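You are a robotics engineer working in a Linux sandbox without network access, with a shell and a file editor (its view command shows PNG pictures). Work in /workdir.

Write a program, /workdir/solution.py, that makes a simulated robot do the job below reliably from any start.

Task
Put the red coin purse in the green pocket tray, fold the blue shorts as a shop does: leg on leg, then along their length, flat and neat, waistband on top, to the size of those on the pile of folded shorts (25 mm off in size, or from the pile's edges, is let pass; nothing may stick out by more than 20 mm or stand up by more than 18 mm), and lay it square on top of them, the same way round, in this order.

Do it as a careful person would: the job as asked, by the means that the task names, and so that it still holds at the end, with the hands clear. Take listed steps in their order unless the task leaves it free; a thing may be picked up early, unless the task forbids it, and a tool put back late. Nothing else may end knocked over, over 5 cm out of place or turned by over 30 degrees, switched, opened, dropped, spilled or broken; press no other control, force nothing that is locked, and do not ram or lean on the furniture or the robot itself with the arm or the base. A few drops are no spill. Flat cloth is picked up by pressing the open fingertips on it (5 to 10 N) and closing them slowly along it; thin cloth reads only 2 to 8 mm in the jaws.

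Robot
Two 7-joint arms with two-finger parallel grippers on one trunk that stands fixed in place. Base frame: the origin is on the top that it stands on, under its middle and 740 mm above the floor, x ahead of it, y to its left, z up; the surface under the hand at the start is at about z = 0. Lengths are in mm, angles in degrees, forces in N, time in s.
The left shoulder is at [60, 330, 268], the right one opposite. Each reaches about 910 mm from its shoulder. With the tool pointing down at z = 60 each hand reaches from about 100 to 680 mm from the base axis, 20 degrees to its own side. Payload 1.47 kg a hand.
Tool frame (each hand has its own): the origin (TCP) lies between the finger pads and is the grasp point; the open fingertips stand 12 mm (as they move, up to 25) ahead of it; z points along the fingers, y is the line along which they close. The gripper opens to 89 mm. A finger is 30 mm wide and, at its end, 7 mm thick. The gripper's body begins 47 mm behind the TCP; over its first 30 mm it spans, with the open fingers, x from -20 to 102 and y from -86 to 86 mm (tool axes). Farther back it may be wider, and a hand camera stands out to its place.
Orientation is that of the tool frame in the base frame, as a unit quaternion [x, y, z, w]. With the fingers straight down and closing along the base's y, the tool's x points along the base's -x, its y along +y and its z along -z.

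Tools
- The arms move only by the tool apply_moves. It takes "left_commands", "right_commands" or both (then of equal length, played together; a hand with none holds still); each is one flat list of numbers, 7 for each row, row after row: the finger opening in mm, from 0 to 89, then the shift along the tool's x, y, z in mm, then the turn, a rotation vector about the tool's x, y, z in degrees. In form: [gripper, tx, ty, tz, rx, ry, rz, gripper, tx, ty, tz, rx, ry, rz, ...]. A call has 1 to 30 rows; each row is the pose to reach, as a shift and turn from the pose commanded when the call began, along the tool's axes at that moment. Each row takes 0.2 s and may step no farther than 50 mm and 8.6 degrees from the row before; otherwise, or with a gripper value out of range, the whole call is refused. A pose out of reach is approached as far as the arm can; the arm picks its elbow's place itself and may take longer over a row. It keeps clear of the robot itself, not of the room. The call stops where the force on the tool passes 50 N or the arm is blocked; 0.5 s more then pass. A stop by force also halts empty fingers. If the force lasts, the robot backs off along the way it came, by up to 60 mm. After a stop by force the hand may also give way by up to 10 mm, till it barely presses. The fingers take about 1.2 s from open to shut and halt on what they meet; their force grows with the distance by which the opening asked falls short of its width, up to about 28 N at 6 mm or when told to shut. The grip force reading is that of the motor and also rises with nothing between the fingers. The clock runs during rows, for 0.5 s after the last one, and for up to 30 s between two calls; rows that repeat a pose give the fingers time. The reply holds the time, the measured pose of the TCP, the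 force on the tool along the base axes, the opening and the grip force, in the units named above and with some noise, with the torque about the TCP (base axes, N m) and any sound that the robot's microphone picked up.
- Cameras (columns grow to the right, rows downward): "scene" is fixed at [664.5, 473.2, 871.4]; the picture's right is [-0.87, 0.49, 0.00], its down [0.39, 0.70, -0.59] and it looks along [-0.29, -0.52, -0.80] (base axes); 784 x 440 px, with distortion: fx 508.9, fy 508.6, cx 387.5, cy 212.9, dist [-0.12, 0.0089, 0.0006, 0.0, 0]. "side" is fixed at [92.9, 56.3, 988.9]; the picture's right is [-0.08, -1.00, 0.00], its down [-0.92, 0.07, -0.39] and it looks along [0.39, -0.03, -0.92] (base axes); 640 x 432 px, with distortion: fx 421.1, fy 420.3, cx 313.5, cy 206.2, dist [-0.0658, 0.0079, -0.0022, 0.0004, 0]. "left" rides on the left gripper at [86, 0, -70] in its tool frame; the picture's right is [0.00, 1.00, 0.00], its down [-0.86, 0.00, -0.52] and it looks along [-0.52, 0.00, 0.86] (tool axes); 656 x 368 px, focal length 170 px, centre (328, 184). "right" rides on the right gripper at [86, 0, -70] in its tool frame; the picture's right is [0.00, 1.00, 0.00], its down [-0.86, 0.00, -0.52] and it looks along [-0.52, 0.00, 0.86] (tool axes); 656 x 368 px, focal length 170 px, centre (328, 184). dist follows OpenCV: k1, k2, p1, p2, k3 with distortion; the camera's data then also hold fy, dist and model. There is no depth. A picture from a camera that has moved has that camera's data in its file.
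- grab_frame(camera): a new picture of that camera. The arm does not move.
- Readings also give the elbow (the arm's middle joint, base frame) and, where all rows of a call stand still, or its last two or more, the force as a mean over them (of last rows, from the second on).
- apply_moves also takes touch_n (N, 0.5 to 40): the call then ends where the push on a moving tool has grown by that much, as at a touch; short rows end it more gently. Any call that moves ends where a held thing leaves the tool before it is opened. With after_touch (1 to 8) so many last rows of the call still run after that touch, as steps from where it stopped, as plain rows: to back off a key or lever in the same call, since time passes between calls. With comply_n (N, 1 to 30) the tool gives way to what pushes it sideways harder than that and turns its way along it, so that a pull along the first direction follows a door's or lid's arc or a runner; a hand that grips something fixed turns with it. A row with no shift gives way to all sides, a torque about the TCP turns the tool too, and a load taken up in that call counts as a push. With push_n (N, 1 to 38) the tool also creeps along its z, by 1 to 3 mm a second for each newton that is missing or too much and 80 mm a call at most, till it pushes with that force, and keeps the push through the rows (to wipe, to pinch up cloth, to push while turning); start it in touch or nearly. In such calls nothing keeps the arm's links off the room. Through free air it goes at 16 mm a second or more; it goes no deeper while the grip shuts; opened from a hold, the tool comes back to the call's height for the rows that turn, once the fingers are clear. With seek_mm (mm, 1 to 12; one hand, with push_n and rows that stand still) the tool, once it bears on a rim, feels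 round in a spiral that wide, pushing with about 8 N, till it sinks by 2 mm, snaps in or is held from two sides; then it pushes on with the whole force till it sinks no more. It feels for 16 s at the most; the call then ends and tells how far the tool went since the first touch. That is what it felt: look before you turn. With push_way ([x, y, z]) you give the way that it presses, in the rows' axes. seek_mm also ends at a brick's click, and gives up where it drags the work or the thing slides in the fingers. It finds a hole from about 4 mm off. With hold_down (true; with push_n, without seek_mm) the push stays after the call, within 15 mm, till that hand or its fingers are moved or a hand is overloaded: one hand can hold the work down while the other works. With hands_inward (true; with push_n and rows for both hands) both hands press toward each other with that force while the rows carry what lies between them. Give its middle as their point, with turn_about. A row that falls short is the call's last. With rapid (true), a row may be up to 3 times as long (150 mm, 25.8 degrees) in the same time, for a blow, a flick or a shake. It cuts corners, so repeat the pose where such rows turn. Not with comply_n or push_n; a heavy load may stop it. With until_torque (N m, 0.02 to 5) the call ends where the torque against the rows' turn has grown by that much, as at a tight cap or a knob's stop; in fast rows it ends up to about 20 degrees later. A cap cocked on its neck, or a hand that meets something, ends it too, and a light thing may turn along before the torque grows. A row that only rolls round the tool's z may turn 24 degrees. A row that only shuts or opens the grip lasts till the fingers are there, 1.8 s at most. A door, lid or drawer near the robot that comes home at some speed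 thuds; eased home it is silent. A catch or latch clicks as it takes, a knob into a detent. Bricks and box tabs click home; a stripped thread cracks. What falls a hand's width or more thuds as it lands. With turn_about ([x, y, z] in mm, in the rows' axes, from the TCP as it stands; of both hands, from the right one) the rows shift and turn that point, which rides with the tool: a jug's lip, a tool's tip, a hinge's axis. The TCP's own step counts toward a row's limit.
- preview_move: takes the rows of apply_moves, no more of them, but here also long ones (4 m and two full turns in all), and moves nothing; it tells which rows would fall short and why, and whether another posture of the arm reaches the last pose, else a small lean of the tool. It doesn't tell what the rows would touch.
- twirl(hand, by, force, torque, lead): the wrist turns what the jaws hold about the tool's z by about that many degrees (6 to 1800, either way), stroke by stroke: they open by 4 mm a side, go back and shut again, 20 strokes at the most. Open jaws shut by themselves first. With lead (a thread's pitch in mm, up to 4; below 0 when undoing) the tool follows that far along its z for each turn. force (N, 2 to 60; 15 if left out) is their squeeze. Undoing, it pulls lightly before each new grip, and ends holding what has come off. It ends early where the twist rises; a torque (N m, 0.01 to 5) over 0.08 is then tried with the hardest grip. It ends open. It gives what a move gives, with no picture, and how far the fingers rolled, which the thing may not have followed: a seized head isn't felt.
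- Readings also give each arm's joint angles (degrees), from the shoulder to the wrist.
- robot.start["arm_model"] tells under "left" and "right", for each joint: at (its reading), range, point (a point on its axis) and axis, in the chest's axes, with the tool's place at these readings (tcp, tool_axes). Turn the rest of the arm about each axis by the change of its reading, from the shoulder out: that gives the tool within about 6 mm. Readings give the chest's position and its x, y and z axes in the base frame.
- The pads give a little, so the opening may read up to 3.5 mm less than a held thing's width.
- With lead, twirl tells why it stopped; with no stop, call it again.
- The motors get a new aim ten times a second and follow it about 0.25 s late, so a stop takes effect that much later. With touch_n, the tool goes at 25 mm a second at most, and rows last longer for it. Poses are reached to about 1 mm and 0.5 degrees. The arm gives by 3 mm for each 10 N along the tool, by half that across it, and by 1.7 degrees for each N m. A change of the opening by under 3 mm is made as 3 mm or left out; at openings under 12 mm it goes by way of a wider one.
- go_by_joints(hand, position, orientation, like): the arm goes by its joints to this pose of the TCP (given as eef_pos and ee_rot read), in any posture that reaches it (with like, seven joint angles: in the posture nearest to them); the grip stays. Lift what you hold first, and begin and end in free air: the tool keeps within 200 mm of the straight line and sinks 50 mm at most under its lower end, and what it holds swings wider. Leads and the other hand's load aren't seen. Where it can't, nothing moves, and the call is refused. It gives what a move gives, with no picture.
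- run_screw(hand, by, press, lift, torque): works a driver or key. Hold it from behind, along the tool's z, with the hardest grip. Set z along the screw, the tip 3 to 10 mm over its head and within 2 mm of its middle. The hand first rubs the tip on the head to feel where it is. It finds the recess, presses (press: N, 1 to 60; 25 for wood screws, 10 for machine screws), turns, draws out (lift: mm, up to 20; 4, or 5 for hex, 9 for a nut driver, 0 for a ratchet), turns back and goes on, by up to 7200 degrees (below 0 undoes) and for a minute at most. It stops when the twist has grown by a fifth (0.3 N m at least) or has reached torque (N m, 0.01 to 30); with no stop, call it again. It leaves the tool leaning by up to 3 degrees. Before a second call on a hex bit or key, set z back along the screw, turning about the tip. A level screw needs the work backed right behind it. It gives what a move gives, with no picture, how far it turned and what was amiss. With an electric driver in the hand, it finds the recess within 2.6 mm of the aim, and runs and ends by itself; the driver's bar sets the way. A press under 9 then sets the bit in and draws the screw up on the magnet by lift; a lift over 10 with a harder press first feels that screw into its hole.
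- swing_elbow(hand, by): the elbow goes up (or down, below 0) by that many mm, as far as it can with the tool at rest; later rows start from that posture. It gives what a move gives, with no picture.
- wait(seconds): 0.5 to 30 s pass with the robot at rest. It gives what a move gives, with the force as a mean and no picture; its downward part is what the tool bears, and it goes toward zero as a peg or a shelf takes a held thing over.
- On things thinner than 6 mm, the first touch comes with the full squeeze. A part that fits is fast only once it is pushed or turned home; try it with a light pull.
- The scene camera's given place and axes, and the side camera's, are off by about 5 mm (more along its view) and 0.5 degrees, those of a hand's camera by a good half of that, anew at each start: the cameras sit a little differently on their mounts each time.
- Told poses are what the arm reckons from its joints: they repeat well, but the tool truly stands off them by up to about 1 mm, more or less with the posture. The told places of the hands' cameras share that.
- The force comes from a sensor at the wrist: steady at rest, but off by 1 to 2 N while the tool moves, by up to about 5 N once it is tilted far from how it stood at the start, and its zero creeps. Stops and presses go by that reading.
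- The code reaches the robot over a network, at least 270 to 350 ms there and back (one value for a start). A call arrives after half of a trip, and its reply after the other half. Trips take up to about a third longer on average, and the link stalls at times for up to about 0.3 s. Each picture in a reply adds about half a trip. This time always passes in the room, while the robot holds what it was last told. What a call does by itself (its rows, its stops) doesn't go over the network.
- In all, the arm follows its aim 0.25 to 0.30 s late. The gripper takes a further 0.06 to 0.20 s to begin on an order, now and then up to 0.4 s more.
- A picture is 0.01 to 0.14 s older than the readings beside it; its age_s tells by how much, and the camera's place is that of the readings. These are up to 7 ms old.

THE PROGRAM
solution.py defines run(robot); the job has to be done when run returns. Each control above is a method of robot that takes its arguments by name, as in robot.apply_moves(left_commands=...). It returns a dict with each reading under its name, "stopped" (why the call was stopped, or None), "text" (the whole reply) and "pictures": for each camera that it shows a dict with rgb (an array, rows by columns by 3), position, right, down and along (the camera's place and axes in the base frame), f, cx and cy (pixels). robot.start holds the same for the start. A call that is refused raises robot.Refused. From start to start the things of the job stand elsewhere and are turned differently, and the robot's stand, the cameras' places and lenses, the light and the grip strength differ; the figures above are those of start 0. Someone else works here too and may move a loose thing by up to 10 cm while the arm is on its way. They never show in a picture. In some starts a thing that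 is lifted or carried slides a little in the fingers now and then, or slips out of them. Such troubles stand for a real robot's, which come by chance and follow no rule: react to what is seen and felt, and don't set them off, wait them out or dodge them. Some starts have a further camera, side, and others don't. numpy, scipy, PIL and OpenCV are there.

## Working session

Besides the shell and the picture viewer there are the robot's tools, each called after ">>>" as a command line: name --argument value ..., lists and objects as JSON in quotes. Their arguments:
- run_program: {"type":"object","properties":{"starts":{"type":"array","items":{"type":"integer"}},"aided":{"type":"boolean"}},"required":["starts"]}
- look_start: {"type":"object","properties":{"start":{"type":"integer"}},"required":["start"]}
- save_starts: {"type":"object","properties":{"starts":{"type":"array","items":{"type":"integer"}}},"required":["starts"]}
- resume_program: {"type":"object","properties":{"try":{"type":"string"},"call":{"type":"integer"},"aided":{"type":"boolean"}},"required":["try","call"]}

Start 0 reads:
time: 0.0
left_eef_pos: [373.8, 116.5, 356.9]
left_ee_rot: [0.001, 1.0, 0.0, 0.0]
left_ft_force: [0.0, 0.0, 0.0]
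left_ft_torque: [0.0, 0.0, 0.0]
left_opening: 88.8
left_gripper_force: 0.1
left_joint angles: [60.6, -20.6, -21.3, 114.8, -7.4, 84.6, -138.8]
left_elbow: [49.1, 389.0, 558.9]
right_eef_pos: [345.4, -184.4, 354.8]
right_ee_rot: [0.001, 1.0, 0.0, 0.0]
right_ft_force: [0.0, 0.0, 0.0]
right_ft_torque: [0.0, 0.0, 0.0]
right_opening: 88.8
right_gripper_force: 0.0
right_joint angles: [62.4, -34.5, -24.8, 123.8, -13.7, 88.3, -137.9]
right_elbow: [21.0, -453.1, 536.0]
chest position: [-0.0, -0.1, 267.9]
chest axes: [[1.0, -0.0004, 0.0], [0.0004, 1.0, 0.0], [0.0, 0.0, 1.0]]
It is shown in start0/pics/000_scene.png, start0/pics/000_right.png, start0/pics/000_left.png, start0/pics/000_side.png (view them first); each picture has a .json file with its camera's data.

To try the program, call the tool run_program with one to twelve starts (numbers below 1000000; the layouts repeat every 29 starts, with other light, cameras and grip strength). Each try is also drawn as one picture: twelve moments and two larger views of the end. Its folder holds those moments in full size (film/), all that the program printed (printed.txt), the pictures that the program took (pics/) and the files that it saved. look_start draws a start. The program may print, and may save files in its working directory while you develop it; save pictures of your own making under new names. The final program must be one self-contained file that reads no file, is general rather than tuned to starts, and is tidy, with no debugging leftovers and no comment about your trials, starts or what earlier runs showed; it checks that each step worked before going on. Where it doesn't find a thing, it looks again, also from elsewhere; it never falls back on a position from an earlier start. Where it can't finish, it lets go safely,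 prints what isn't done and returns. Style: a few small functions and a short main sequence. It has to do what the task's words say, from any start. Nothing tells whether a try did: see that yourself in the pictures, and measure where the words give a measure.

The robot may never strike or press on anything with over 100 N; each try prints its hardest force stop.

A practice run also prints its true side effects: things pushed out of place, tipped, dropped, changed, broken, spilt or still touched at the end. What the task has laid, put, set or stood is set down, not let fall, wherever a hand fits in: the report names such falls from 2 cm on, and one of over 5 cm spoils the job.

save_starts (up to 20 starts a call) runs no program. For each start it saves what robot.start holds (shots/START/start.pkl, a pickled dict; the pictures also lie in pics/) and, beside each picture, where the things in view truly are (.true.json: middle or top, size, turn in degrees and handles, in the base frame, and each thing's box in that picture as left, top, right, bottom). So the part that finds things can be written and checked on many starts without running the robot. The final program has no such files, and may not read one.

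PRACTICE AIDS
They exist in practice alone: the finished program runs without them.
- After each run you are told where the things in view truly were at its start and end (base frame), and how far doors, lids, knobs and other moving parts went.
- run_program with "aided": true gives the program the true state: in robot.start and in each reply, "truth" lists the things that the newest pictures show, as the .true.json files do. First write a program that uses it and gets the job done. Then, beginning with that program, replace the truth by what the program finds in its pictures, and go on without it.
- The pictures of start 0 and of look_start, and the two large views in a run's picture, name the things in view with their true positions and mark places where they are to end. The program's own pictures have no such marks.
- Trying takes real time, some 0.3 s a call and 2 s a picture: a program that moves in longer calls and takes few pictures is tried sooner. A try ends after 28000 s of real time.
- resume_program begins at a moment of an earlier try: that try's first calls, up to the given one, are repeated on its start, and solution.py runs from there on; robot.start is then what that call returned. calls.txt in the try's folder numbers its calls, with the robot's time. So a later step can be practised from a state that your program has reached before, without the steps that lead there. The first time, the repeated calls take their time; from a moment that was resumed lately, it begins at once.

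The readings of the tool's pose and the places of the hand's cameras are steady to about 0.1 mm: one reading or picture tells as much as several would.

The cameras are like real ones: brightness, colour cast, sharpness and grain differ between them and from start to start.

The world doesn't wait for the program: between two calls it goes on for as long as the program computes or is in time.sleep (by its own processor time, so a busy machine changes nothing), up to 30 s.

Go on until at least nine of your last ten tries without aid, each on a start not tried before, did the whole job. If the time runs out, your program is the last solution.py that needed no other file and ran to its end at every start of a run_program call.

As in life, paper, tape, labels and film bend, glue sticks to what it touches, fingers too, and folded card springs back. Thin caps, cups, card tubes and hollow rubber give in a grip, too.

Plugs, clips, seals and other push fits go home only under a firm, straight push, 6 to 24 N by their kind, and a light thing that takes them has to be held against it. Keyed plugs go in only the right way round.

```bash
cd /workdir; ls -laR . | head -50; cat start0/pics/*.json; nproc; free -g; python3 -c "import cv2, scipy, numpy; print(cv2.__version__, scipy.__version__, numpy.__version__)"; pip list 2>/dev/null | head -80
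```

```text
.:
total 16
drwxr-xr-x  4 agent agent 4096 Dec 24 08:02 .
drwxr-xr-x 22 root  root  4096 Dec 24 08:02 ..
drwxr-xr-x  2 agent agent 4096 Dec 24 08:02 pics
drwxr-xr-x  3 agent agent 4096 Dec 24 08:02 start0

./pics:
total 8
drwxr-xr-x 2 agent agent 4096 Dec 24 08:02 .
drwxr-xr-x 4 agent agent 4096 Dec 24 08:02 ..

./start0:
total 12
drwxr-xr-x 3 agent agent 4096 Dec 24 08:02 .
drwxr-xr-x 4 agent agent 4096 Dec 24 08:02 ..
drwxr-xr-x 2 agent agent 4096 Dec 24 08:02 pics

./start0/pics:
total 1492
drwxr-xr-x 2 agent agent   4096 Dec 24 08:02 .
drwxr-xr-x 3 agent agent   4096 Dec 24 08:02 ..
-rw-r--r-- 1 agent agent    194 Jan  1  1970 000_left.json
-rw-r--r-- 1 agent agent 345440 Jan  1  1970 000_left.png
-rw-r--r-- 1 agent agent    193 Jan  1  1970 000_right.json
-rw-r--r-- 1 agent agent 324754 Jan  1  1970 000_right.png
-rw-r--r-- 1 agent agent    265 Jan  1  1970 000_scene.json
-rw-r--r-- 1 agent agent 466281 Jan  1  1970 000_scene.png
-rw-r--r-- 1 agent agent    272 Jan  1  1970 000_side.json
-rw-r--r-- 1 agent agent 358730 Jan  1  1970 000_side.png
{"position": [287.0, 116.0, 426.5], "right": [0.0011, 1.0, -0.0003], "down": [0.8555, -0.0008, 0.5178], "along": [0.5178, -0.0008, -0.8555], "f": 170.0, "cx": 328.0, "cy": 184.0, "age_s": 0.067}{"position": [259.2, -184.3, 425.4], "right": [0.0003, 1.0, 0.0012], "down": [0.8561, -0.0009, 0.5168], "along": [0.5168, 0.0009, -0.8561], "f": 170.0, "cx": 328.0, "cy": 184.0, "age_s": 0.095}{"position": [664.5, 473.2, 871.4], "right": [-0.8717, 0.49, 0.0], "down": [0.3942, 0.7014, -0.5938], "along": [-0.291, -0.5177, -0.8046], "f": 508.9, "cx": 387.5, "cy": 212.9, "fy": 508.6, "dist": [-0.12, 0.0089, 0.0006, 0.0, 0], "model": "radial", "age_s": 0.096}{"position": [92.9, 56.3, 988.9], "right": [-0.0772, -0.997, 0.0], "down":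 [-0.9196, 0.0712, -0.3863], "along": [0.3851, -0.0298, -0.9224], "f": 421.1, "cx": 313.5, "cy": 206.2, "fy": 420.3, "dist": [-0.0658, 0.0079, -0.0022, 0.0004, 0], "model": "radial", "age_s": 0.098}2
               total        used        free      shared  buff/cache   available
Mem:               3           0           3           0           0           3
Swap:              0           0           0
4.12.0 1.16.1 2.3.5
```

View /workdir/start0/pics/000_scene.png

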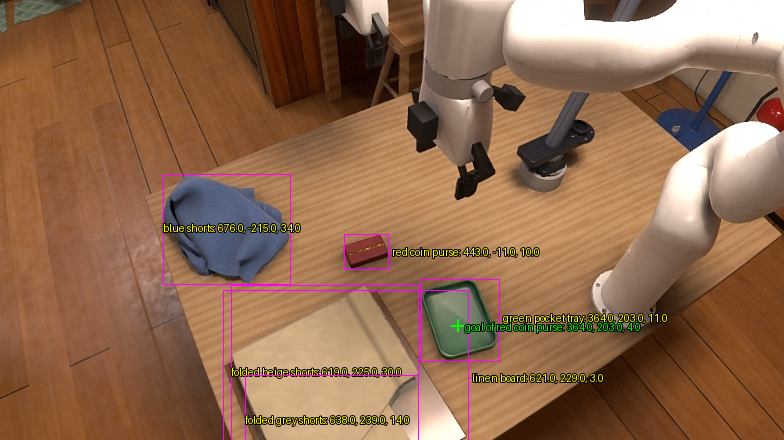

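View /workdir/start0/pics/000_side.png

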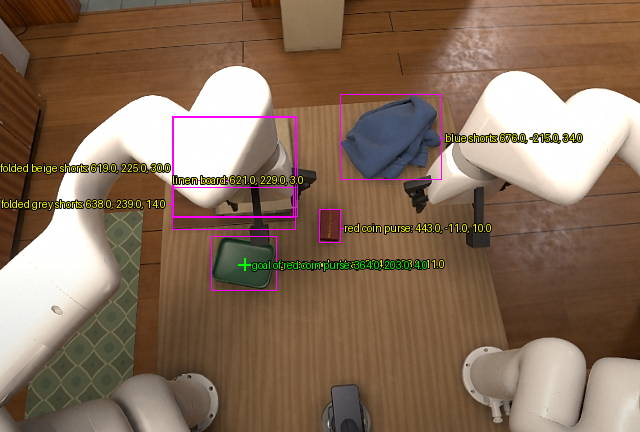

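View /workdir/start0/pics/000_left.png

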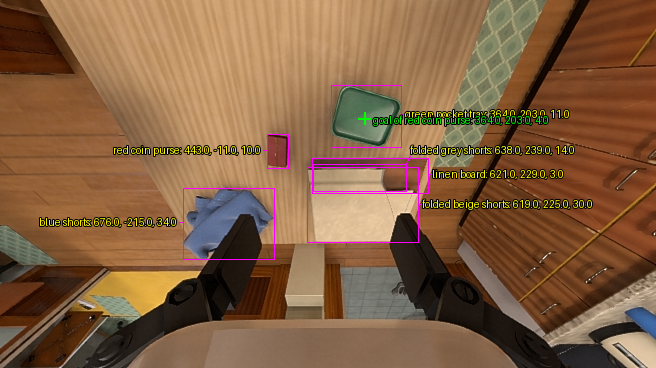

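View /workdir/start0/pics/000_right.png

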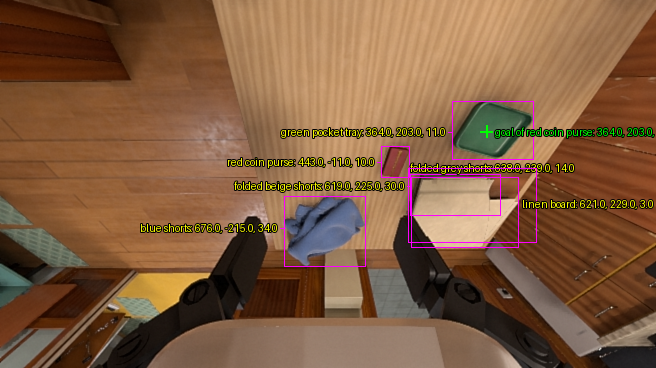

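>>> save_starts --starts '[0,1,2,3,4,5,6,7,8,9,10,11,12,13,14,15,16,17,18,19]'

```text
shots/0: start.pkl, pics/000_scene.true.json, pics/000_right.true.json, pics/000_left.true.json, pics/000_side.true.json
shots/1: start.pkl, pics/000_scene.true.json, pics/000_right.true.json, pics/000_left.true.json, pics/000_side.true.json
shots/2: start.pkl, pics/000_scene.true.json, pics/000_right.true.json, pics/000_left.true.json, pics/000_side.true.json
shots/3: start.pkl, pics/000_scene.true.json, pics/000_right.true.json, pics/000_left.true.json, pics/000_side.true.json
shots/4: start.pkl, pics/000_scene.true.json, pics/000_right.true.json, pics/000_left.true.json, pics/000_side.true.json
shots/5: start.pkl, pics/000_scene.true.json, pics/000_right.true.json, pics/000_left.true.json, pics/000_side.true.json
shots/6: start.pkl, pics/000_scene.true.json, pics/000_right.true.json, pics/000_left.true.json, pics/000_side.true.json
shots/7: start.pkl, pics/000_scene.true.json, pics/000_right.true.json, pics/000_left.true.json, pics/000_side.true.json
shots/8: start.pkl, pics/000_scene.true.json, pics/000_right.true.json, pics/000_left.true.json, pics/000_side.true.json
shots/9: start.pkl, pics/000_scene.true.json, pics/000_right.true.json, pics/000_left.true.json, pics/000_side.true.json
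shots/10: start.pkl, pics/000_scene.true.json, pics/000_right.true.json, pics/000_left.true.json, pics/000_side.true.json
shots/11: start.pkl, pics/000_scene.true.json, pics/000_right.true.json, pics/000_left.true.json, pics/000_side.true.json
shots/12: start.pkl, pics/000_scene.true.json, pics/000_right.true.json, pics/000_left.true.json, pics/000_side.true.json
shots/13: start.pkl, pics/000_scene.true.json, pics/000_right.true.json, pics/000_left.true.json, pics/000_side.true.json
shots/14: start.pkl, pics/000_scene.true.json, pics/000_right.true.json, pics/000_left.true.json, pics/000_side.true.json
shots/15: start.pkl, pics/000_scene.true.json, pics/000_right.true.json, pics/000_left.true.json, pics/000_side.true.json
shots/16: start.pkl, pics/000_scene.true.json, pics/000_right.true.json, pics/000_left.true.json, pics/000_side.true.json
shots/17: start.pkl, pics/000_scene.true.json, pics/000_right.true.json, pics/000_left.true.json, pics/000_side.true.json
shots/18: start.pkl, pics/000_scene.true.json, pics/000_right.true.json, pics/000_left.true.json, pics/000_side.true.json
shots/19: start.pkl, pics/000_scene.true.json, pics/000_right.true.json, pics/000_left.true.json, pics/000_side.true.json
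```

>>> save_starts --starts '[20,21,22,23,24,25,26,27,28]'

```text
shots/20: start.pkl, pics/000_scene.true.json, pics/000_right.true.json, pics/000_left.true.json, pics/000_side.true.json
shots/21: start.pkl, pics/000_scene.true.json, pics/000_right.true.json, pics/000_left.true.json, pics/000_side.true.json
shots/22: start.pkl, pics/000_scene.true.json, pics/000_right.true.json, pics/000_left.true.json, pics/000_side.true.json
shots/23: start.pkl, pics/000_scene.true.json, pics/000_right.true.json, pics/000_left.true.json, pics/000_side.true.json
shots/24: start.pkl, pics/000_scene.true.json, pics/000_right.true.json, pics/000_left.true.json, pics/000_side.true.json
shots/25: start.pkl, pics/000_scene.true.json, pics/000_right.true.json, pics/000_left.true.json, pics/000_side.true.json
shots/26: start.pkl, pics/000_scene.true.json, pics/000_right.true.json, pics/000_left.true.json, pics/000_side.true.json
shots/27: start.pkl, pics/000_scene.true.json, pics/000_right.true.json, pics/000_left.true.json, pics/000_side.true.json
shots/28: start.pkl, pics/000_scene.true.json, pics/000_right.true.json, pics/000_left.true.json, pics/000_side.true.json
```

```bash
cd /workdir; mkdir -p dev; cat > dev/m1.py <<'E'
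import pickle,json,numpy as np,cv2
ims=[]
for s in range(29):
    d=pickle.load(open(f'shots/{s}/start.pkl','rb'))
    print(s,list(d['pictures']),d['pictures']['scene']['position'],d['pictures']['scene']['rgb'].shape,d['pictures'].get('side',{}).get('position'),d['left_eef_pos'],d['right_eef_pos'],d['chest position'])
    im=d['pictures']['scene']['rgb'][:,:,::-1].copy()
    im=cv2.resize(im,(490,275),interpolation=cv2.INTER_AREA)
    cv2.putText(im,str(s),(5,25),0,0.9,(0,255,255),2)
    ims.append(im)
ims+= [ims[0]*0]*3
cv2.imwrite('dev/a.png',np.vstack([np.hstack(ims[i:i+4]) for i in range(0,16,4)]))
cv2.imwrite('dev/b.png',np.vstack([np.hstack(ims[i:i+4]) for i in range(16,32,4)]))
E
python3 dev/m1.py
```

```text
0 ['scene', 'right', 'left', 'side'] [664.5 473.2 871.4] (440, 784, 3) [ 92.9  56.3 988.9] [373.8, 116.5, 356.9] [345.4, -184.4, 354.8] [-0.0, -0.1, 267.9]
1 ['scene', 'right', 'left', 'side'] [944.2  84.5 780.7] (440, 784, 3) [ 497.9 -284.3 1037. ] [383.6, -77.9, 325.8] [385.9, -511.7, 310.3] [-0.2, 0.1, 268.1]
2 ['scene', 'right', 'left', 'side'] [864.9 -73.8 882. ] (440, 784, 3) [ 172.9   98.7 1014.9] [462.6, -13.4, 295.5] [370.6, -522.6, 338.4] [-0.1, 0.1, 267.9]
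3 ['scene', 'right', 'left', 'side'] [864.1 -82.3 875.6] (440, 784, 3) [ 650.9 -405.6 1376.5] [461.4, -34.4, 242.1] [389.2, -514.1, 288.2] [-0.0, 0.0, 267.9]
4 ['scene', 'right', 'left', 'side'] [1357.2 -319.   957.7] (440, 784, 3) [ 462.3 -484.4 1389.7] [461.8, -30.3, 291.6] [428.3, -475.8, 312.4] [-0.0, 0.0, 267.9]
5 ['scene', 'right', 'left', 'side'] [1005.4  113.5  738.4] (440, 784, 3) [ 436.3 -162.5  996.5] [438.6, 148.3, 297.2] [358.1, -157.5, 331.6] [0.0, 0.1, 268.0]
6 ['scene', 'right', 'left', 'side'] [ 766.9 -420.5  844.7] (440, 784, 3) [129.9 -55.5 966.5] [319.2, -26.3, 372.1] [430.9, -486.1, 323.4] [0.3, -0.1, 268.0]
7 ['scene', 'right', 'left', 'side'] [1243.2 -229.9  982.8] (440, 784, 3) [ 740.8 -293.  1329.7] [387.6, -55.9, 298.4] [394.2, -504.6, 283.3] [-0.1, -0.1, 268.0]
8 ['scene', 'right', 'left', 'side'] [ 846.  -393.7  796.9] (440, 784, 3) [ 684.2  -61.4 1309.6] [388.1, -48.4, 312.6] [406.0, -496.0, 267.9] [-0.0, -0.1, 268.0]
9 ['scene', 'right', 'left', 'side'] [ 756.  -499.6  917.4] (440, 784, 3) [ 157.3 -441.7 1428. ] [462.6, -2.9, 339.8] [186.6, -710.0, 358.3] [0.1, -0.0, 268.0]
10 ['scene', 'right', 'left', 'side'] [1000.  -116.3  705.1] (440, 784, 3) [ 555.  -449.7 1350.7] [384.8, -73.0, 322.3] [400.8, -476.8, 344.0] [-0.2, -0.1, 267.9]
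11 ['scene', 'right', 'left', 'side'] [1008.9 -400.1  603.2] (440, 784, 3) [ 679.5 -223.  1316.4] [386.1, -65.9, 354.0] [341.8, -494.2, 372.2] [-0.1, -0.1, 267.9]
12 ['scene', 'right', 'left', 'side'] [739.8 143.1 846.1] (440, 784, 3) [ 834.9 -291.8 1268.3] [383.8, -76.6, 305.2] [376.6, -522.4, 278.4] [-0.0, -0.0, 268.1]
13 ['scene', 'right', 'left', 'side'] [847.2  17.3 852.4] (440, 784, 3) [ 491.8 -468.6 1337.8] [390.3, -30.9, 285.4] [418.5, -485.6, 301.9] [0.1, -0.0, 268.1]
14 ['scene', 'right', 'left', 'side'] [ 955.2 -217.9  777.8] (440, 784, 3) [ 470.6  151.2 1015. ] [376.8, 105.5, 322.0] [360.3, -153.6, 320.4] [0.1, 0.0, 268.0]
15 ['scene', 'right', 'left', 'side'] [ 848.4 -781.6  624.4] (440, 784, 3) [ 179.8  -76.6 1024.3] [386.9, -60.0, 338.3] [67.8, -730.2, 325.0] [-0.0, -0.1, 268.1]
16 ['scene', 'right', 'left', 'side'] [1032.6  412.4  752.1] (440, 784, 3) [ 300.1  105.5 1012.3] [374.4, 518.9, 326.9] [462.2, 22.7, 312.5] [0.2, -0.0, 268.2]
17 ['scene', 'right', 'left', 'side'] [906.5  55.  730.7] (440, 784, 3) [  89.9   15.1 1366.1] [388.1, -51.8, 301.6] [341.8, -496.0, 286.9] [-0.0, -0.0, 268.0]
18 ['scene', 'right', 'left', 'side'] [705.  436.3 867.9] (440, 784, 3) [ 330.2 -109.8 1020.5] [440.0, 143.6, 295.9] [346.3, -182.6, 354.5] [-0.0, 0.2, 268.0]
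19 ['scene', 'right', 'left', 'side'] [871.   45.6 657.5] (440, 784, 3) [ 683.1 -149.5 1320.8] [462.3, -20.4, 320.9] [68.2, -730.3, 295.3] [0.0, -0.0, 268.1]
20 ['scene', 'right', 'left', 'side'] [ 861.  -683.5  627.8] (440, 784, 3) [304.7 -37.2 986.3] [389.4, -39.2, 278.3] [380.7, -515.7, 326.8] [-0.1, 0.1, 268.1]
21 ['scene', 'right', 'left', 'side'] [941.  202.8 605.6] (440, 784, 3) [ 552.3 -371.2 1026.8] [463.1, -4.2, 282.4] [444.2, -480.9, 274.0] [0.0, 0.0, 268.0]
22 ['scene', 'right', 'left', 'side'] [796.4 586.9 898.7] (440, 784, 3) [545.2  -5.5 967.6] [319.1, -29.9, 372.3] [355.3, -534.1, 371.3] [-0.0, 0.0, 267.9]
23 ['scene', 'right', 'left', 'side'] [1207.  -89. 1064.] (440, 784, 3) [ 492.8 -262.3  976.4] [430.3, 169.9, 270.7] [403.0, -227.8, 288.0] [0.1, -0.1, 268.0]
24 ['scene', 'right', 'left', 'side'] [ 798.5 -373.7  849.5] (440, 784, 3) [ 230.1 -179.2 1015.1] [316.8, -48.2, 372.0] [377.1, -517.8, 340.2] [0.1, -0.0, 267.9]
25 ['scene', 'right', 'left', 'side'] [ 816.1 -802.4  618.1] (440, 784, 3) [ 453.3 -284.9 1012.3] [390.3, -36.0, 284.5] [361.5, -526.1, 331.4] [-0.1, 0.2, 268.0]
26 ['scene', 'right', 'left', 'side'] [ 952.9 -302.1  732.8] (440, 784, 3) [ 675.3  -49.  1323.5] [316.1, -48.2, 371.8] [374.6, -417.0, 329.8] [-0.0, -0.0, 268.0]
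27 ['scene', 'right', 'left', 'side'] [ 892.2 -159.4  664.1] (440, 784, 3) [ 383.5 -400.5  991.9] [388.9, -50.2, 285.5] [186.0, -710.1, 288.2] [-0.0, -0.1, 267.8]
28 ['scene', 'right', 'left', 'side'] [889.1 213.6 741.1] (440, 784, 3) [ 804.6 -141.9 1318.3] [317.2, -45.6, 371.9] [384.7, -512.2, 311.5] [-0.1, -0.0, 268.0]
```

View /workdir/dev/a.png

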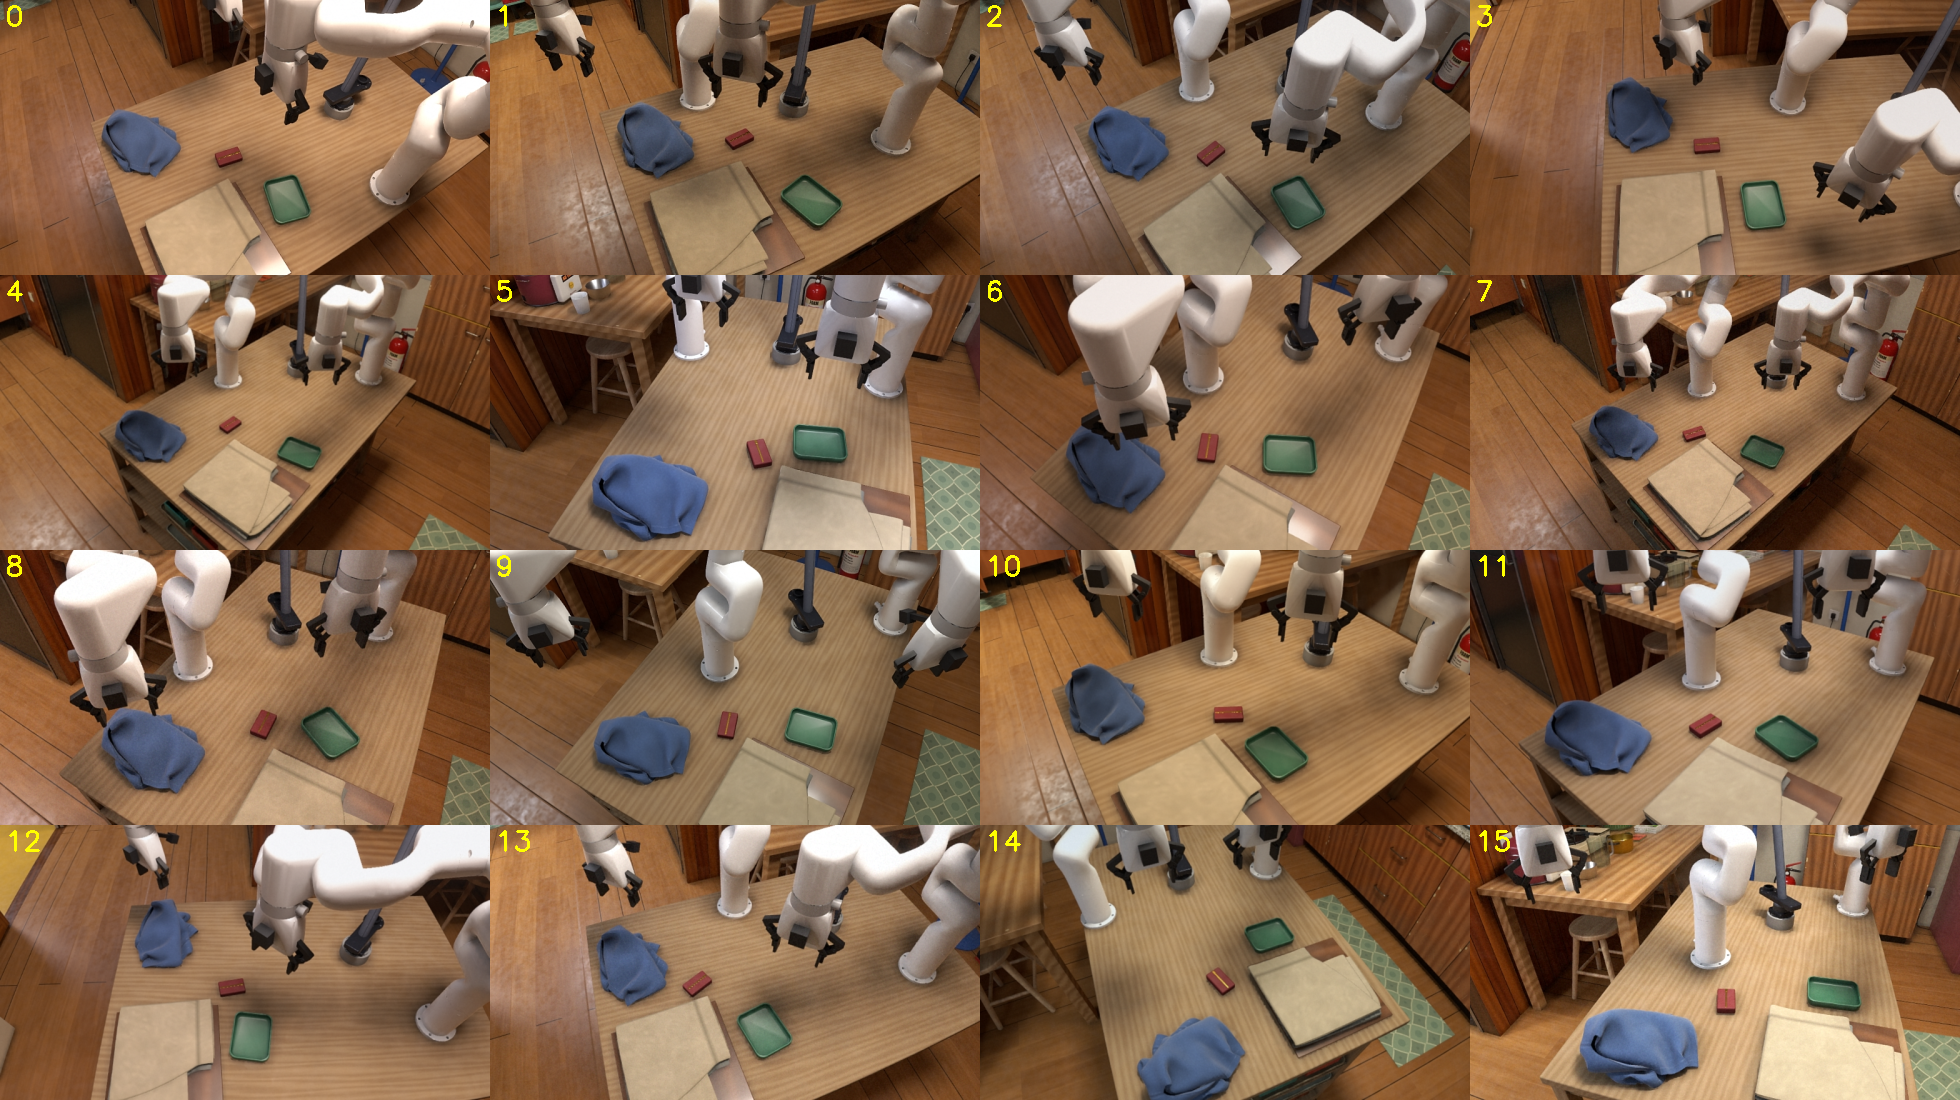

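View /workdir/dev/b.png

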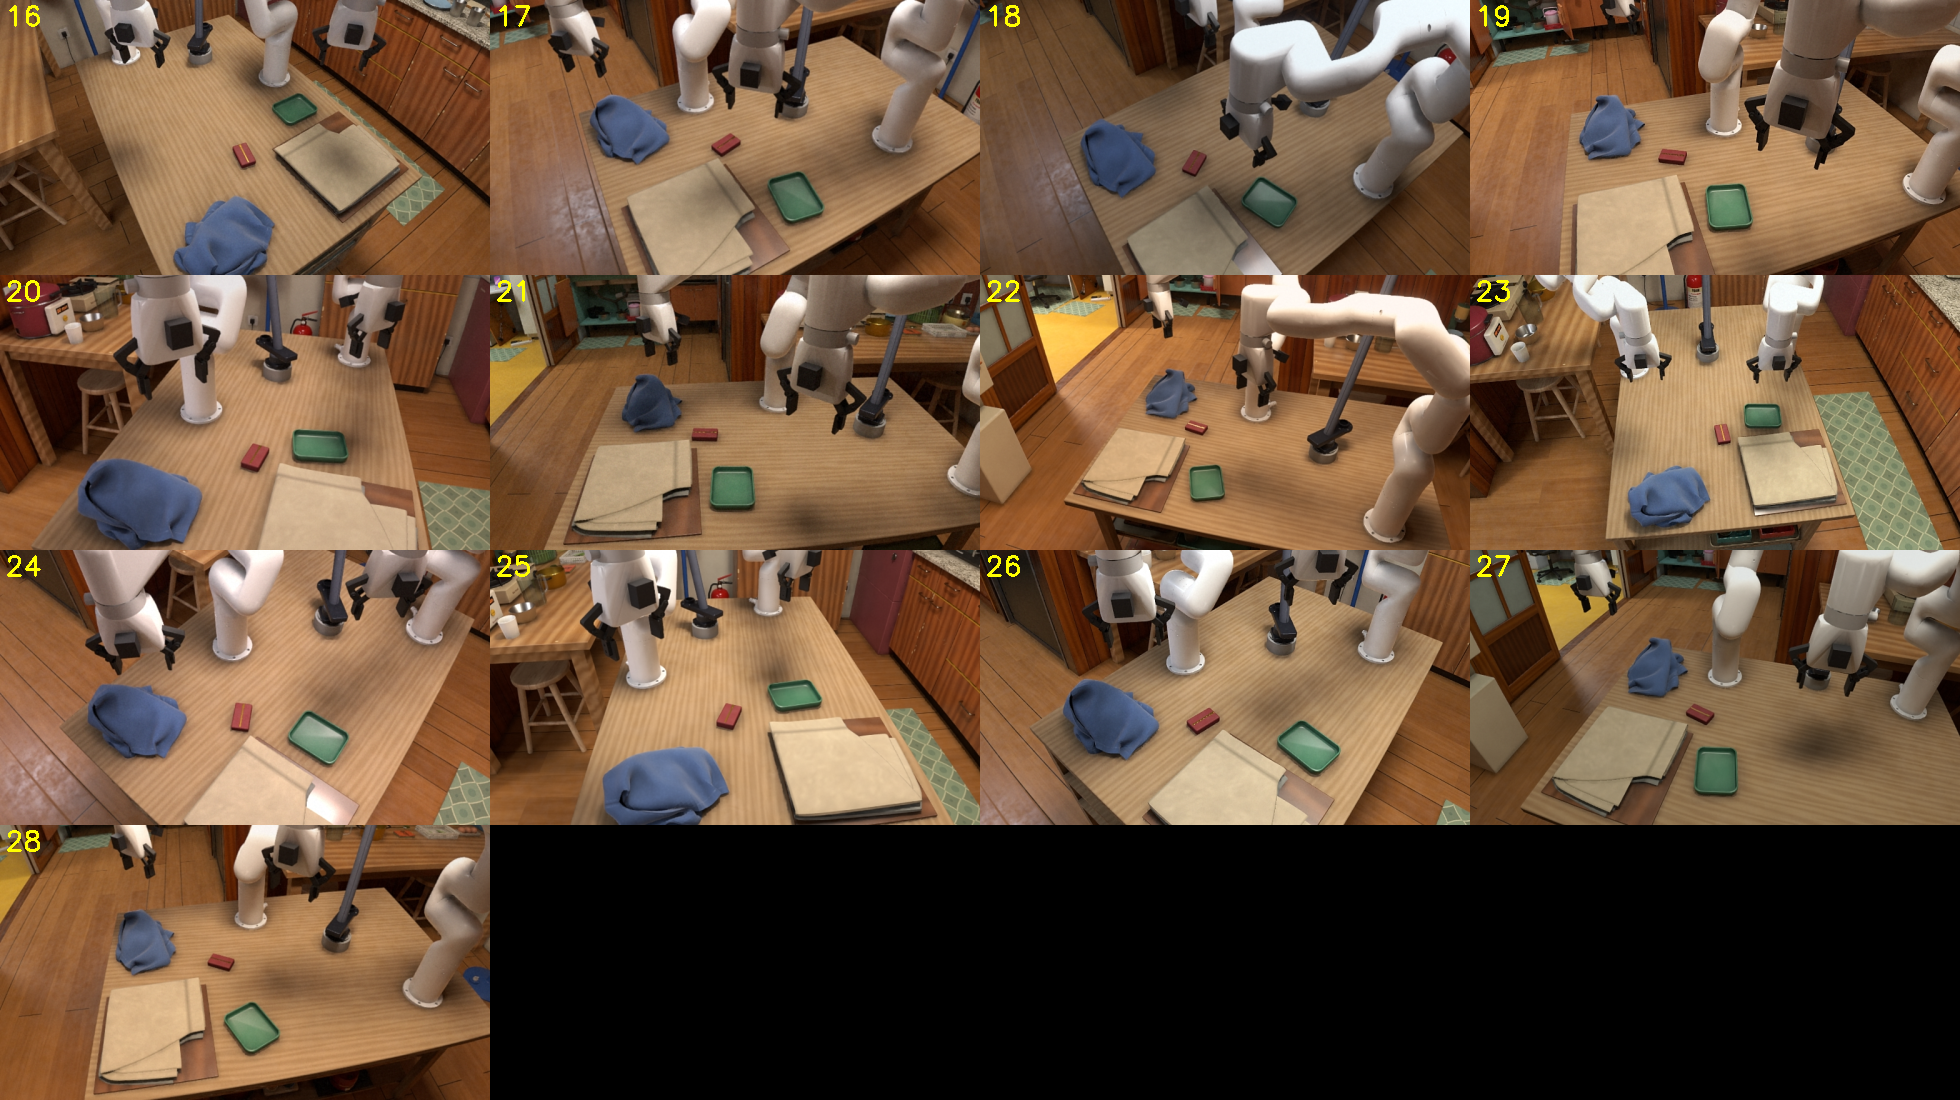

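```bash
cd /workdir; cat > dev/m2.py <<'E'
import pickle,json,numpy as np,cv2,glob
for s in range(29):
    T={}
    for f in glob.glob(f'shots/{s}/pics/*.true.json'):
        for t in json.load(open(f))['things']: T[t['name']]=t
    o=[]
    for n,t in T.items():
        if n=='din dish': continue
        I=lambda v:','.join(str(int(x)) for x in v)
        if n=='blue shorts': o.append(f"BLUE {I(t['centre'])} top{t['top_z']} open{t['lies_open']}")
        else: o.append(f"{n.replace('folded ','').replace(' shorts','').replace('red coin ','').replace('green pocket ','').replace('linen ','')} {I(t['centre'])} s{I(t['size'])} y{t['yaw']:.0f}")
    print(s,' | '.join(sorted(o)))
E
python3 dev/m2.py
```

```text
0 BLUE 676,-215,34 top115.0 open0.18 | beige 619,225,30 s317,278,16 y91 | board 621,229,3 s310,310,6 y90 | grey 638,239,14 s317,278,16 y88 | purse 443,-11,10 s80,48,20 y171 | tray 364,203,11 s110,140,22 y165
1 BLUE 295,-381,34 top115.0 open0.18 | beige 517,-83,30 s317,278,16 y44 | board 522,-82,3 s310,310,6 y43 | grey 539,-88,14 s317,278,16 y41 | purse 208,-128,10 s80,48,20 y142 | tray 370,121,11 s110,140,22 y149
2 BLUE 325,-497,34 top115.0 open0.18 | beige 599,-144,30 s317,278,16 y50 | board 604,-142,3 s310,310,6 y49 | grey 620,-147,14 s317,278,16 y48 | purse 323,-221,10 s80,48,20 y144 | tray 438,50,11 s110,140,22 y126
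3 BLUE 416,-709,34 top115.0 open0.18 | beige 655,-358,30 s317,278,16 y43 | board 660,-357,3 s310,310,6 y42 | grey 677,-365,14 s317,278,16 y41 | purse 383,-444,10 s80,48,20 y132 | tray 454,-200,11 s110,140,22 y131
4 BLUE 415,-639,34 top115.0 open0.18 | beige 664,-282,30 s317,278,16 y49 | board 669,-280,3 s310,310,6 y48 | grey 685,-285,14 s317,278,16 y47 | purse 362,-324,10 s80,48,20 y133 | tray 521,-79,11 s110,140,22 y148
5 BLUE 639,-218,34 top115.0 open0.18 | beige 619,233,30 s317,278,16 y90 | board 621,237,3 s310,310,6 y89 | grey 638,247,14 s317,278,16 y88 | purse 447,10,10 s80,48,20 y-150 | tray 370,157,11 s110,140,22 y-170
6 BLUE 297,-616,34 top115.0 open0.18 | beige 582,-308,30 s317,278,16 y47 | board 586,-307,3 s310,310,6 y46 | grey 605,-311,14 s317,278,16 y44 | purse 308,-361,10 s80,48,20 y161 | tray 374,-154,11 s110,140,22 y164
7 BLUE 347,-622,34 top115.0 open0.18 | beige 586,-278,30 s317,278,16 y45 | board 591,-276,3 s310,310,6 y44 | grey 609,-282,14 s317,278,16 y42 | purse 340,-341,10 s80,48,20 y115 | tray 422,-88,11 s110,140,22 y152
8 BLUE 322,-496,34 top115.0 open0.18 | beige 635,-178,30 s317,278,16 y45 | board 640,-177,3 s310,310,6 y44 | grey 659,-182,14 s317,278,16 y42 | purse 338,-187,10 s80,48,20 y138 | tray 415,-25,11 s110,140,22 y104
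9 BLUE 264,-629,34 top115.0 open0.18 | purse 280,-371,10 s80,48,20 y152 | tray 370,-146,11 s110,140,22 y143
10 BLUE 365,-608,34 top115.0 open0.18 | beige 632,-239,30 s317,278,16 y47 | board 637,-238,3 s310,310,6 y46 | grey 655,-242,14 s317,278,16 y44 | purse 333,-242,10 s80,48,20 y104 | tray 441,-101,11 s110,140,22 y135
11 BLUE 321,-632,34 top115.0 open0.18 | beige 580,-292,30 s317,278,16 y49 | purse 301,-341,10 s80,48,20 y126 | tray 377,-142,11 s110,140,22 y121
12 BLUE 375,-540,34 top115.0 open0.18 | beige 666,-202,30 s317,278,16 y48 | board 670,-201,3 s310,310,6 y47 | grey 688,-206,14 s317,278,16 y46 | purse 381,-217,10 s80,48,20 y143 | tray 463,-66,11 s110,140,22 y125
13 BLUE 437,-523,34 top115.0 open0.18 | beige 655,-219,30 s317,278,16 y46 | board 660,-218,3 s310,310,6 y45 | grey 678,-222,14 s317,278,16 y44 | purse 415,-291,10 s80,48,20 y158 | tray 471,-53,11 s110,140,22 y143
14 BLUE 681,-211,34 top115.0 open0.18 | beige 617,209,30 s317,278,16 y91 | board 619,213,3 s310,310,6 y90 | grey 635,224,14 s317,278,16 y88 | purse 485,-38,10 s80,48,20 y-164 | tray 382,175,11 s110,140,22 y180
15 BLUE 295,-666,34 top115.0 open0.18 | beige 562,-313,30 s317,278,16 y45 | purse 265,-402,10 s80,48,20 y148 | tray 392,-136,11 s110,140,22 y137
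16 BLUE 772,303,34 top115.0 open0.18 | beige 422,592,30 s317,278,16 y139 | board 420,596,3 s310,310,6 y137 | grey 425,613,14 s317,278,16 y136 | purse 479,297,10 s80,48,20 y-145 | tray 238,429,11 s110,140,22 y-135
17 BLUE 262,-485,34 top115.0 open0.18 | beige 519,-139,30 s317,278,16 y48 | board 524,-138,3 s310,310,6 y46 | grey 541,-143,14 s317,278,16 y45 | purse 237,-163,10 s80,48,20 y149 | tray 370,65,11 s110,140,22 y125
18 BLUE 671,-210,34 top115.0 open0.18 | beige 625,218,30 s317,278,16 y92 | board 627,222,3 s310,310,6 y91 | grey 643,232,14 s317,278,16 y90 | purse 480,-40,10 s80,48,20 y-150 | tray 373,196,11 s110,140,22 y-162
19 BLUE 270,-654,34 top115.0 open0.18 | beige 571,-310,30 s317,278,16 y46 | board 576,-309,3 s310,310,6 y45 | grey 595,-313,14 s317,278,16 y43 | purse 289,-393,10 s80,48,20 y109 | tray 383,-159,11 s110,140,22 y123
20 BLUE 304,-615,34 top115.0 open0.18 | beige 596,-276,30 s317,278,16 y43 | board 600,-275,3 s310,310,6 y42 | grey 617,-283,14 s317,278,16 y41 | purse 322,-308,10 s80,48,20 y124 | tray 377,-142,11 s110,140,22 y143
21 BLUE 380,-654,34 top115.0 open0.18 | beige 653,-359,30 s317,278,16 y49 | board 657,-357,3 s310,310,6 y47 | grey 674,-362,14 s317,278,16 y46 | purse 379,-389,10 s80,48,20 y129 | tray 498,-175,11 s110,140,22 y130
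22 BLUE 312,-611,34 top115.0 open0.18 | purse 322,-368,10 s80,48,20 y123 | tray 429,-101,11 s110,140,22 y155
23 BLUE 691,-207,34 top115.0 open0.18 | beige 617,227,30 s317,278,16 y92 | board 620,231,3 s310,310,6 y91 | grey 635,241,14 s317,278,16 y90 | purse 453,14,10 s80,48,20 y-175 | tray 383,177,11 s110,140,22 y174
24 BLUE 296,-627,34 top115.0 open0.18 | beige 600,-291,30 s317,278,16 y48 | purse 326,-329,10 s80,48,20 y165 | tray 411,-134,11 s110,140,22 y137
25 BLUE 425,-581,34 top115.0 open0.18 | purse 386,-302,10 s80,48,20 y113 | tray 471,-113,11 s110,140,22 y142
26 BLUE 291,-549,34 top115.0 open0.18 | beige 582,-220,30 s317,278,16 y46 | board 587,-219,3 s310,310,6 y45 | grey 606,-223,14 s317,278,16 y44 | purse 324,-287,10 s80,48,20 y124 | tray 437,-25,11 s110,140,22 y126
27 BLUE 97,-579,34 top115.0 open0.18 | beige 502,-516,30 s317,278,16 y-1 | purse 279,-361,10 s80,48,20 y72 | tray 468,-261,11 s110,140,22 y103
28 BLUE 401,-558,34 top115.0 open0.18 | beige 636,-254,30 s317,278,16 y47 | purse 322,-272,10 s80,48,20 y104 | tray 475,-46,11 s110,140,22 y158
```

View /workdir/dev/a.png

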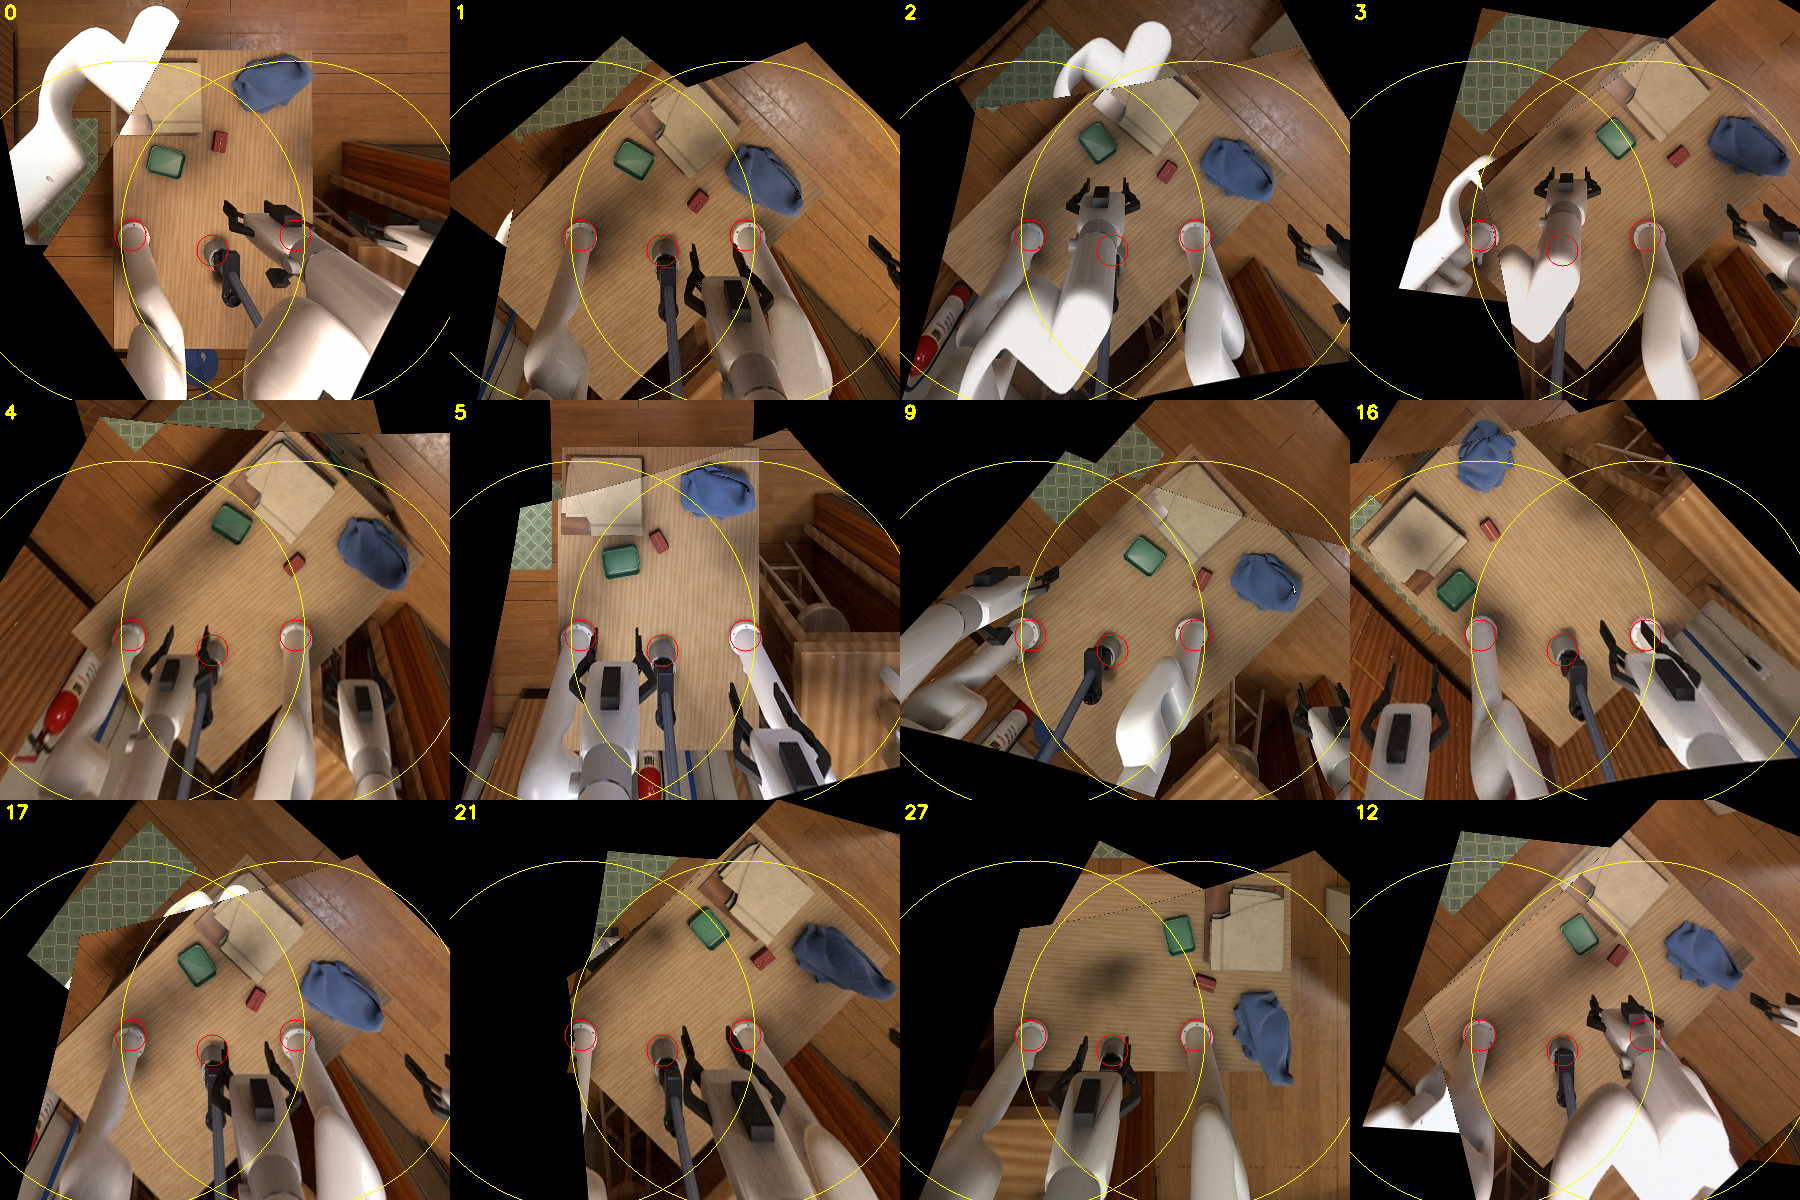

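```bash
cd /workdir; cat > dev/lib0.py <<'E'
import numpy as np, cv2, time, json
from scipy.spatial.transform import Rotation as Rot, Slerp
HANDS=('left','right')
SH={'left':np.array([60.,330,268]),'right':np.array([60.,-330,268])}
def unit(v):
    v=np.asarray(v,float); return v/np.linalg.norm(v)
def hd(a): return np.array([np.cos(np.radians(a)),np.sin(np.radians(a)),0.])
UP=np.array([0,0,1.])
def zx(z,x):
    z=unit(z); y=unit(np.cross(z,x)); return Rot.from_matrix(np.column_stack([np.cross(y,z),y,z]))
def down(yaw=0,tilt=0):
    """fingers down, leaning by tilt toward heading yaw; camera behind"""
    t=np.radians(tilt)
    return zx(hd(yaw)*np.sin(t)-UP*np.cos(t),-hd(yaw)*np.cos(t)-UP*np.sin(t))
CAM=np.array([86.,0,-70]); CAMR=Rot.from_rotvec([0,-np.arcsin(0.517),0])
def eye(pos,target,up):
    R=zx(np.asarray(target,float)-pos,up)*CAMR.inv()
    return np.asarray(pos,float)-R.apply(CAM),R
class Bot:
    def __init__(s,robot):
        s.r=robot; s.last=robot.start
        s.grip={h:(0 if s.last[h+'_opening']<20 and s.last[h+'_gripper_force']>3 else min(89,s.last[h+'_opening'])) for h in HANDS}; s.t0=time.time()
    def pose(s,h): return np.array(s.last[h+'_eef_pos'],float),Rot.from_quat(s.last[h+'_ee_rot'])
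    def note(s,tag=''):
        L=s.last
        print(f"[{time.time()-s.t0:.0f}s t={L['time']}] {tag} stop={L['stopped']}",*[f"{h[0]}:{L[h+'_eef_pos']} o={L[h+'_opening']} F={L[h+'_ft_force']}" for h in HANDS],flush=True)
    def truth(s):
        for t in s.last.get('truth',[]) if isinstance(s.last.get('truth',[]),list) else s.last['truth']['things']:
            if t['name']=='blue shorts': print('   ',{k:v for k,v in t.items() if k not in('name','box')}); return t
    def go(s,left=None,right=None,step=45,turn=8,tag='',**kw):
        """left/right: list of (pos, rot, grip), None entries keep"""
        ways={h:(w if isinstance(w,list) else [w]) for h,w in zip(HANDS,(left,right)) if w is not None}
        n=max(len(w) for w in ways.values())
        cur={h:(*s.pose(h),s.grip[h]) for h in ways}; path={h:[] for h in ways}
        for i in range(n):
            nxt={}
            for h,w in ways.items():
                e=tuple(w[min(i,len(w)-1)])+(None,None)
                nxt[h]=(cur[h][0] if e[0] is None else np.array(e[0],float),cur[h][1] if e[1] is None else e[1],cur[h][2] if e[2] is None else e[2])
            k=max(1,*[int(np.ceil(max(np.linalg.norm(nxt[h][0]-cur[h][0])/step,np.degrees((cur[h][1].inv()*nxt[h][1]).magnitude())/turn)-1e-6)) for h in ways])
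            for h in ways:
                rv=(cur[h][1].inv()*nxt[h][1]).as_rotvec()
                for j in range(1,k+1):
                    f=j/k; path[h].append((cur[h][0]+f*(nxt[h][0]-cur[h][0]),cur[h][1]*Rot.from_rotvec(rv*f),cur[h][2]+f*(nxt[h][2]-cur[h][2])))
            cur=nxt
        N=len(next(iter(path.values())))
        for a in range(0,N,30):
            args={}
            for h in ways:
                p0,R0=s.pose(h); rows=[]
                for p,R,g in path[h][a:a+30]:
                    rows+=[float(np.clip(g,0,89)),*R0.inv().apply(p-p0),*(R0.inv()*R).as_rotvec(degrees=True)]
                args[h+'_commands']=[round(float(v),3) for v in rows]; s.grip[h]=rows[-7]
            s.last=s.r.apply_moves(**args,**kw)
            s.note(tag)
            off=max(np.linalg.norm(s.pose(h)[0]-path[h][min(a+30,N)-1][0]) for h in ways)
            if s.last['stopped'] or off>5:
                if off>5: print('   off',round(off,1))
                break
        return s.last
    def joints(s,h,p,R,like=None):
        kw={} if like is None else {'like':[float(v) for v in like]}
        s.last=s.r.go_by_joints(hand=h,position=[float(v) for v in p],orientation=[float(v) for v in R.as_quat()],**kw); s.note('joints '+str(s.last[h+'_joint angles']))
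    def pic(s,c):
        r=s.r.grab_frame(camera=c)
        if 'truth' in r: s.last['truth']=r['truth']
        return r['pictures'][c]
E
cat > dev/e1.py <<'E'
def run(robot):
    b=Bot(robot); b.truth()
    r=b.go(left=eye([560,225,260],[620,225,0],[-1,0,0]),right=eye([560,-215,280],[660,-215,30],[-1,0,0]))
    print(r['text']); print(list(r), list(r['pictures']))
    b.pic('left'); b.note('pic'); b.pic('right'); b.note('pic')
    b.go(left=([400,330,400],down(0)),right=eye([470,-215,150],[660,-215,30],[-1,0,0]))
    b.pic('right')
    b.go(right=[([600,-260,160],down(0))])
    b.go(right=[([600,-260,50],down(0))])
    r=b.go(right=[([600,-260,0],down(0))],touch_n=7,step=5)
    print(r['text'])
    r=b.go(right=[(None,None,g) for g in (75,60,45,30,15,0,0)],push_n=7)
    print(r['text'])
    b.pic('right')
    b.go(right=[([600,-260,300],down(0))],step=30)
    b.pic('scene'); b.truth()
    b.go(right=[([520,-200,760],down(20,80))],step=30)
    b.pic('scene'); b.truth(); b.pic('side')
    b.go(left=eye([350,200,400],[520,-200,400],[0,0,-1]))
    b.pic('left'); b.truth()
    b.note()
E
cat dev/lib0.py dev/e1.py > solution.py
```

```text
(no output)
```

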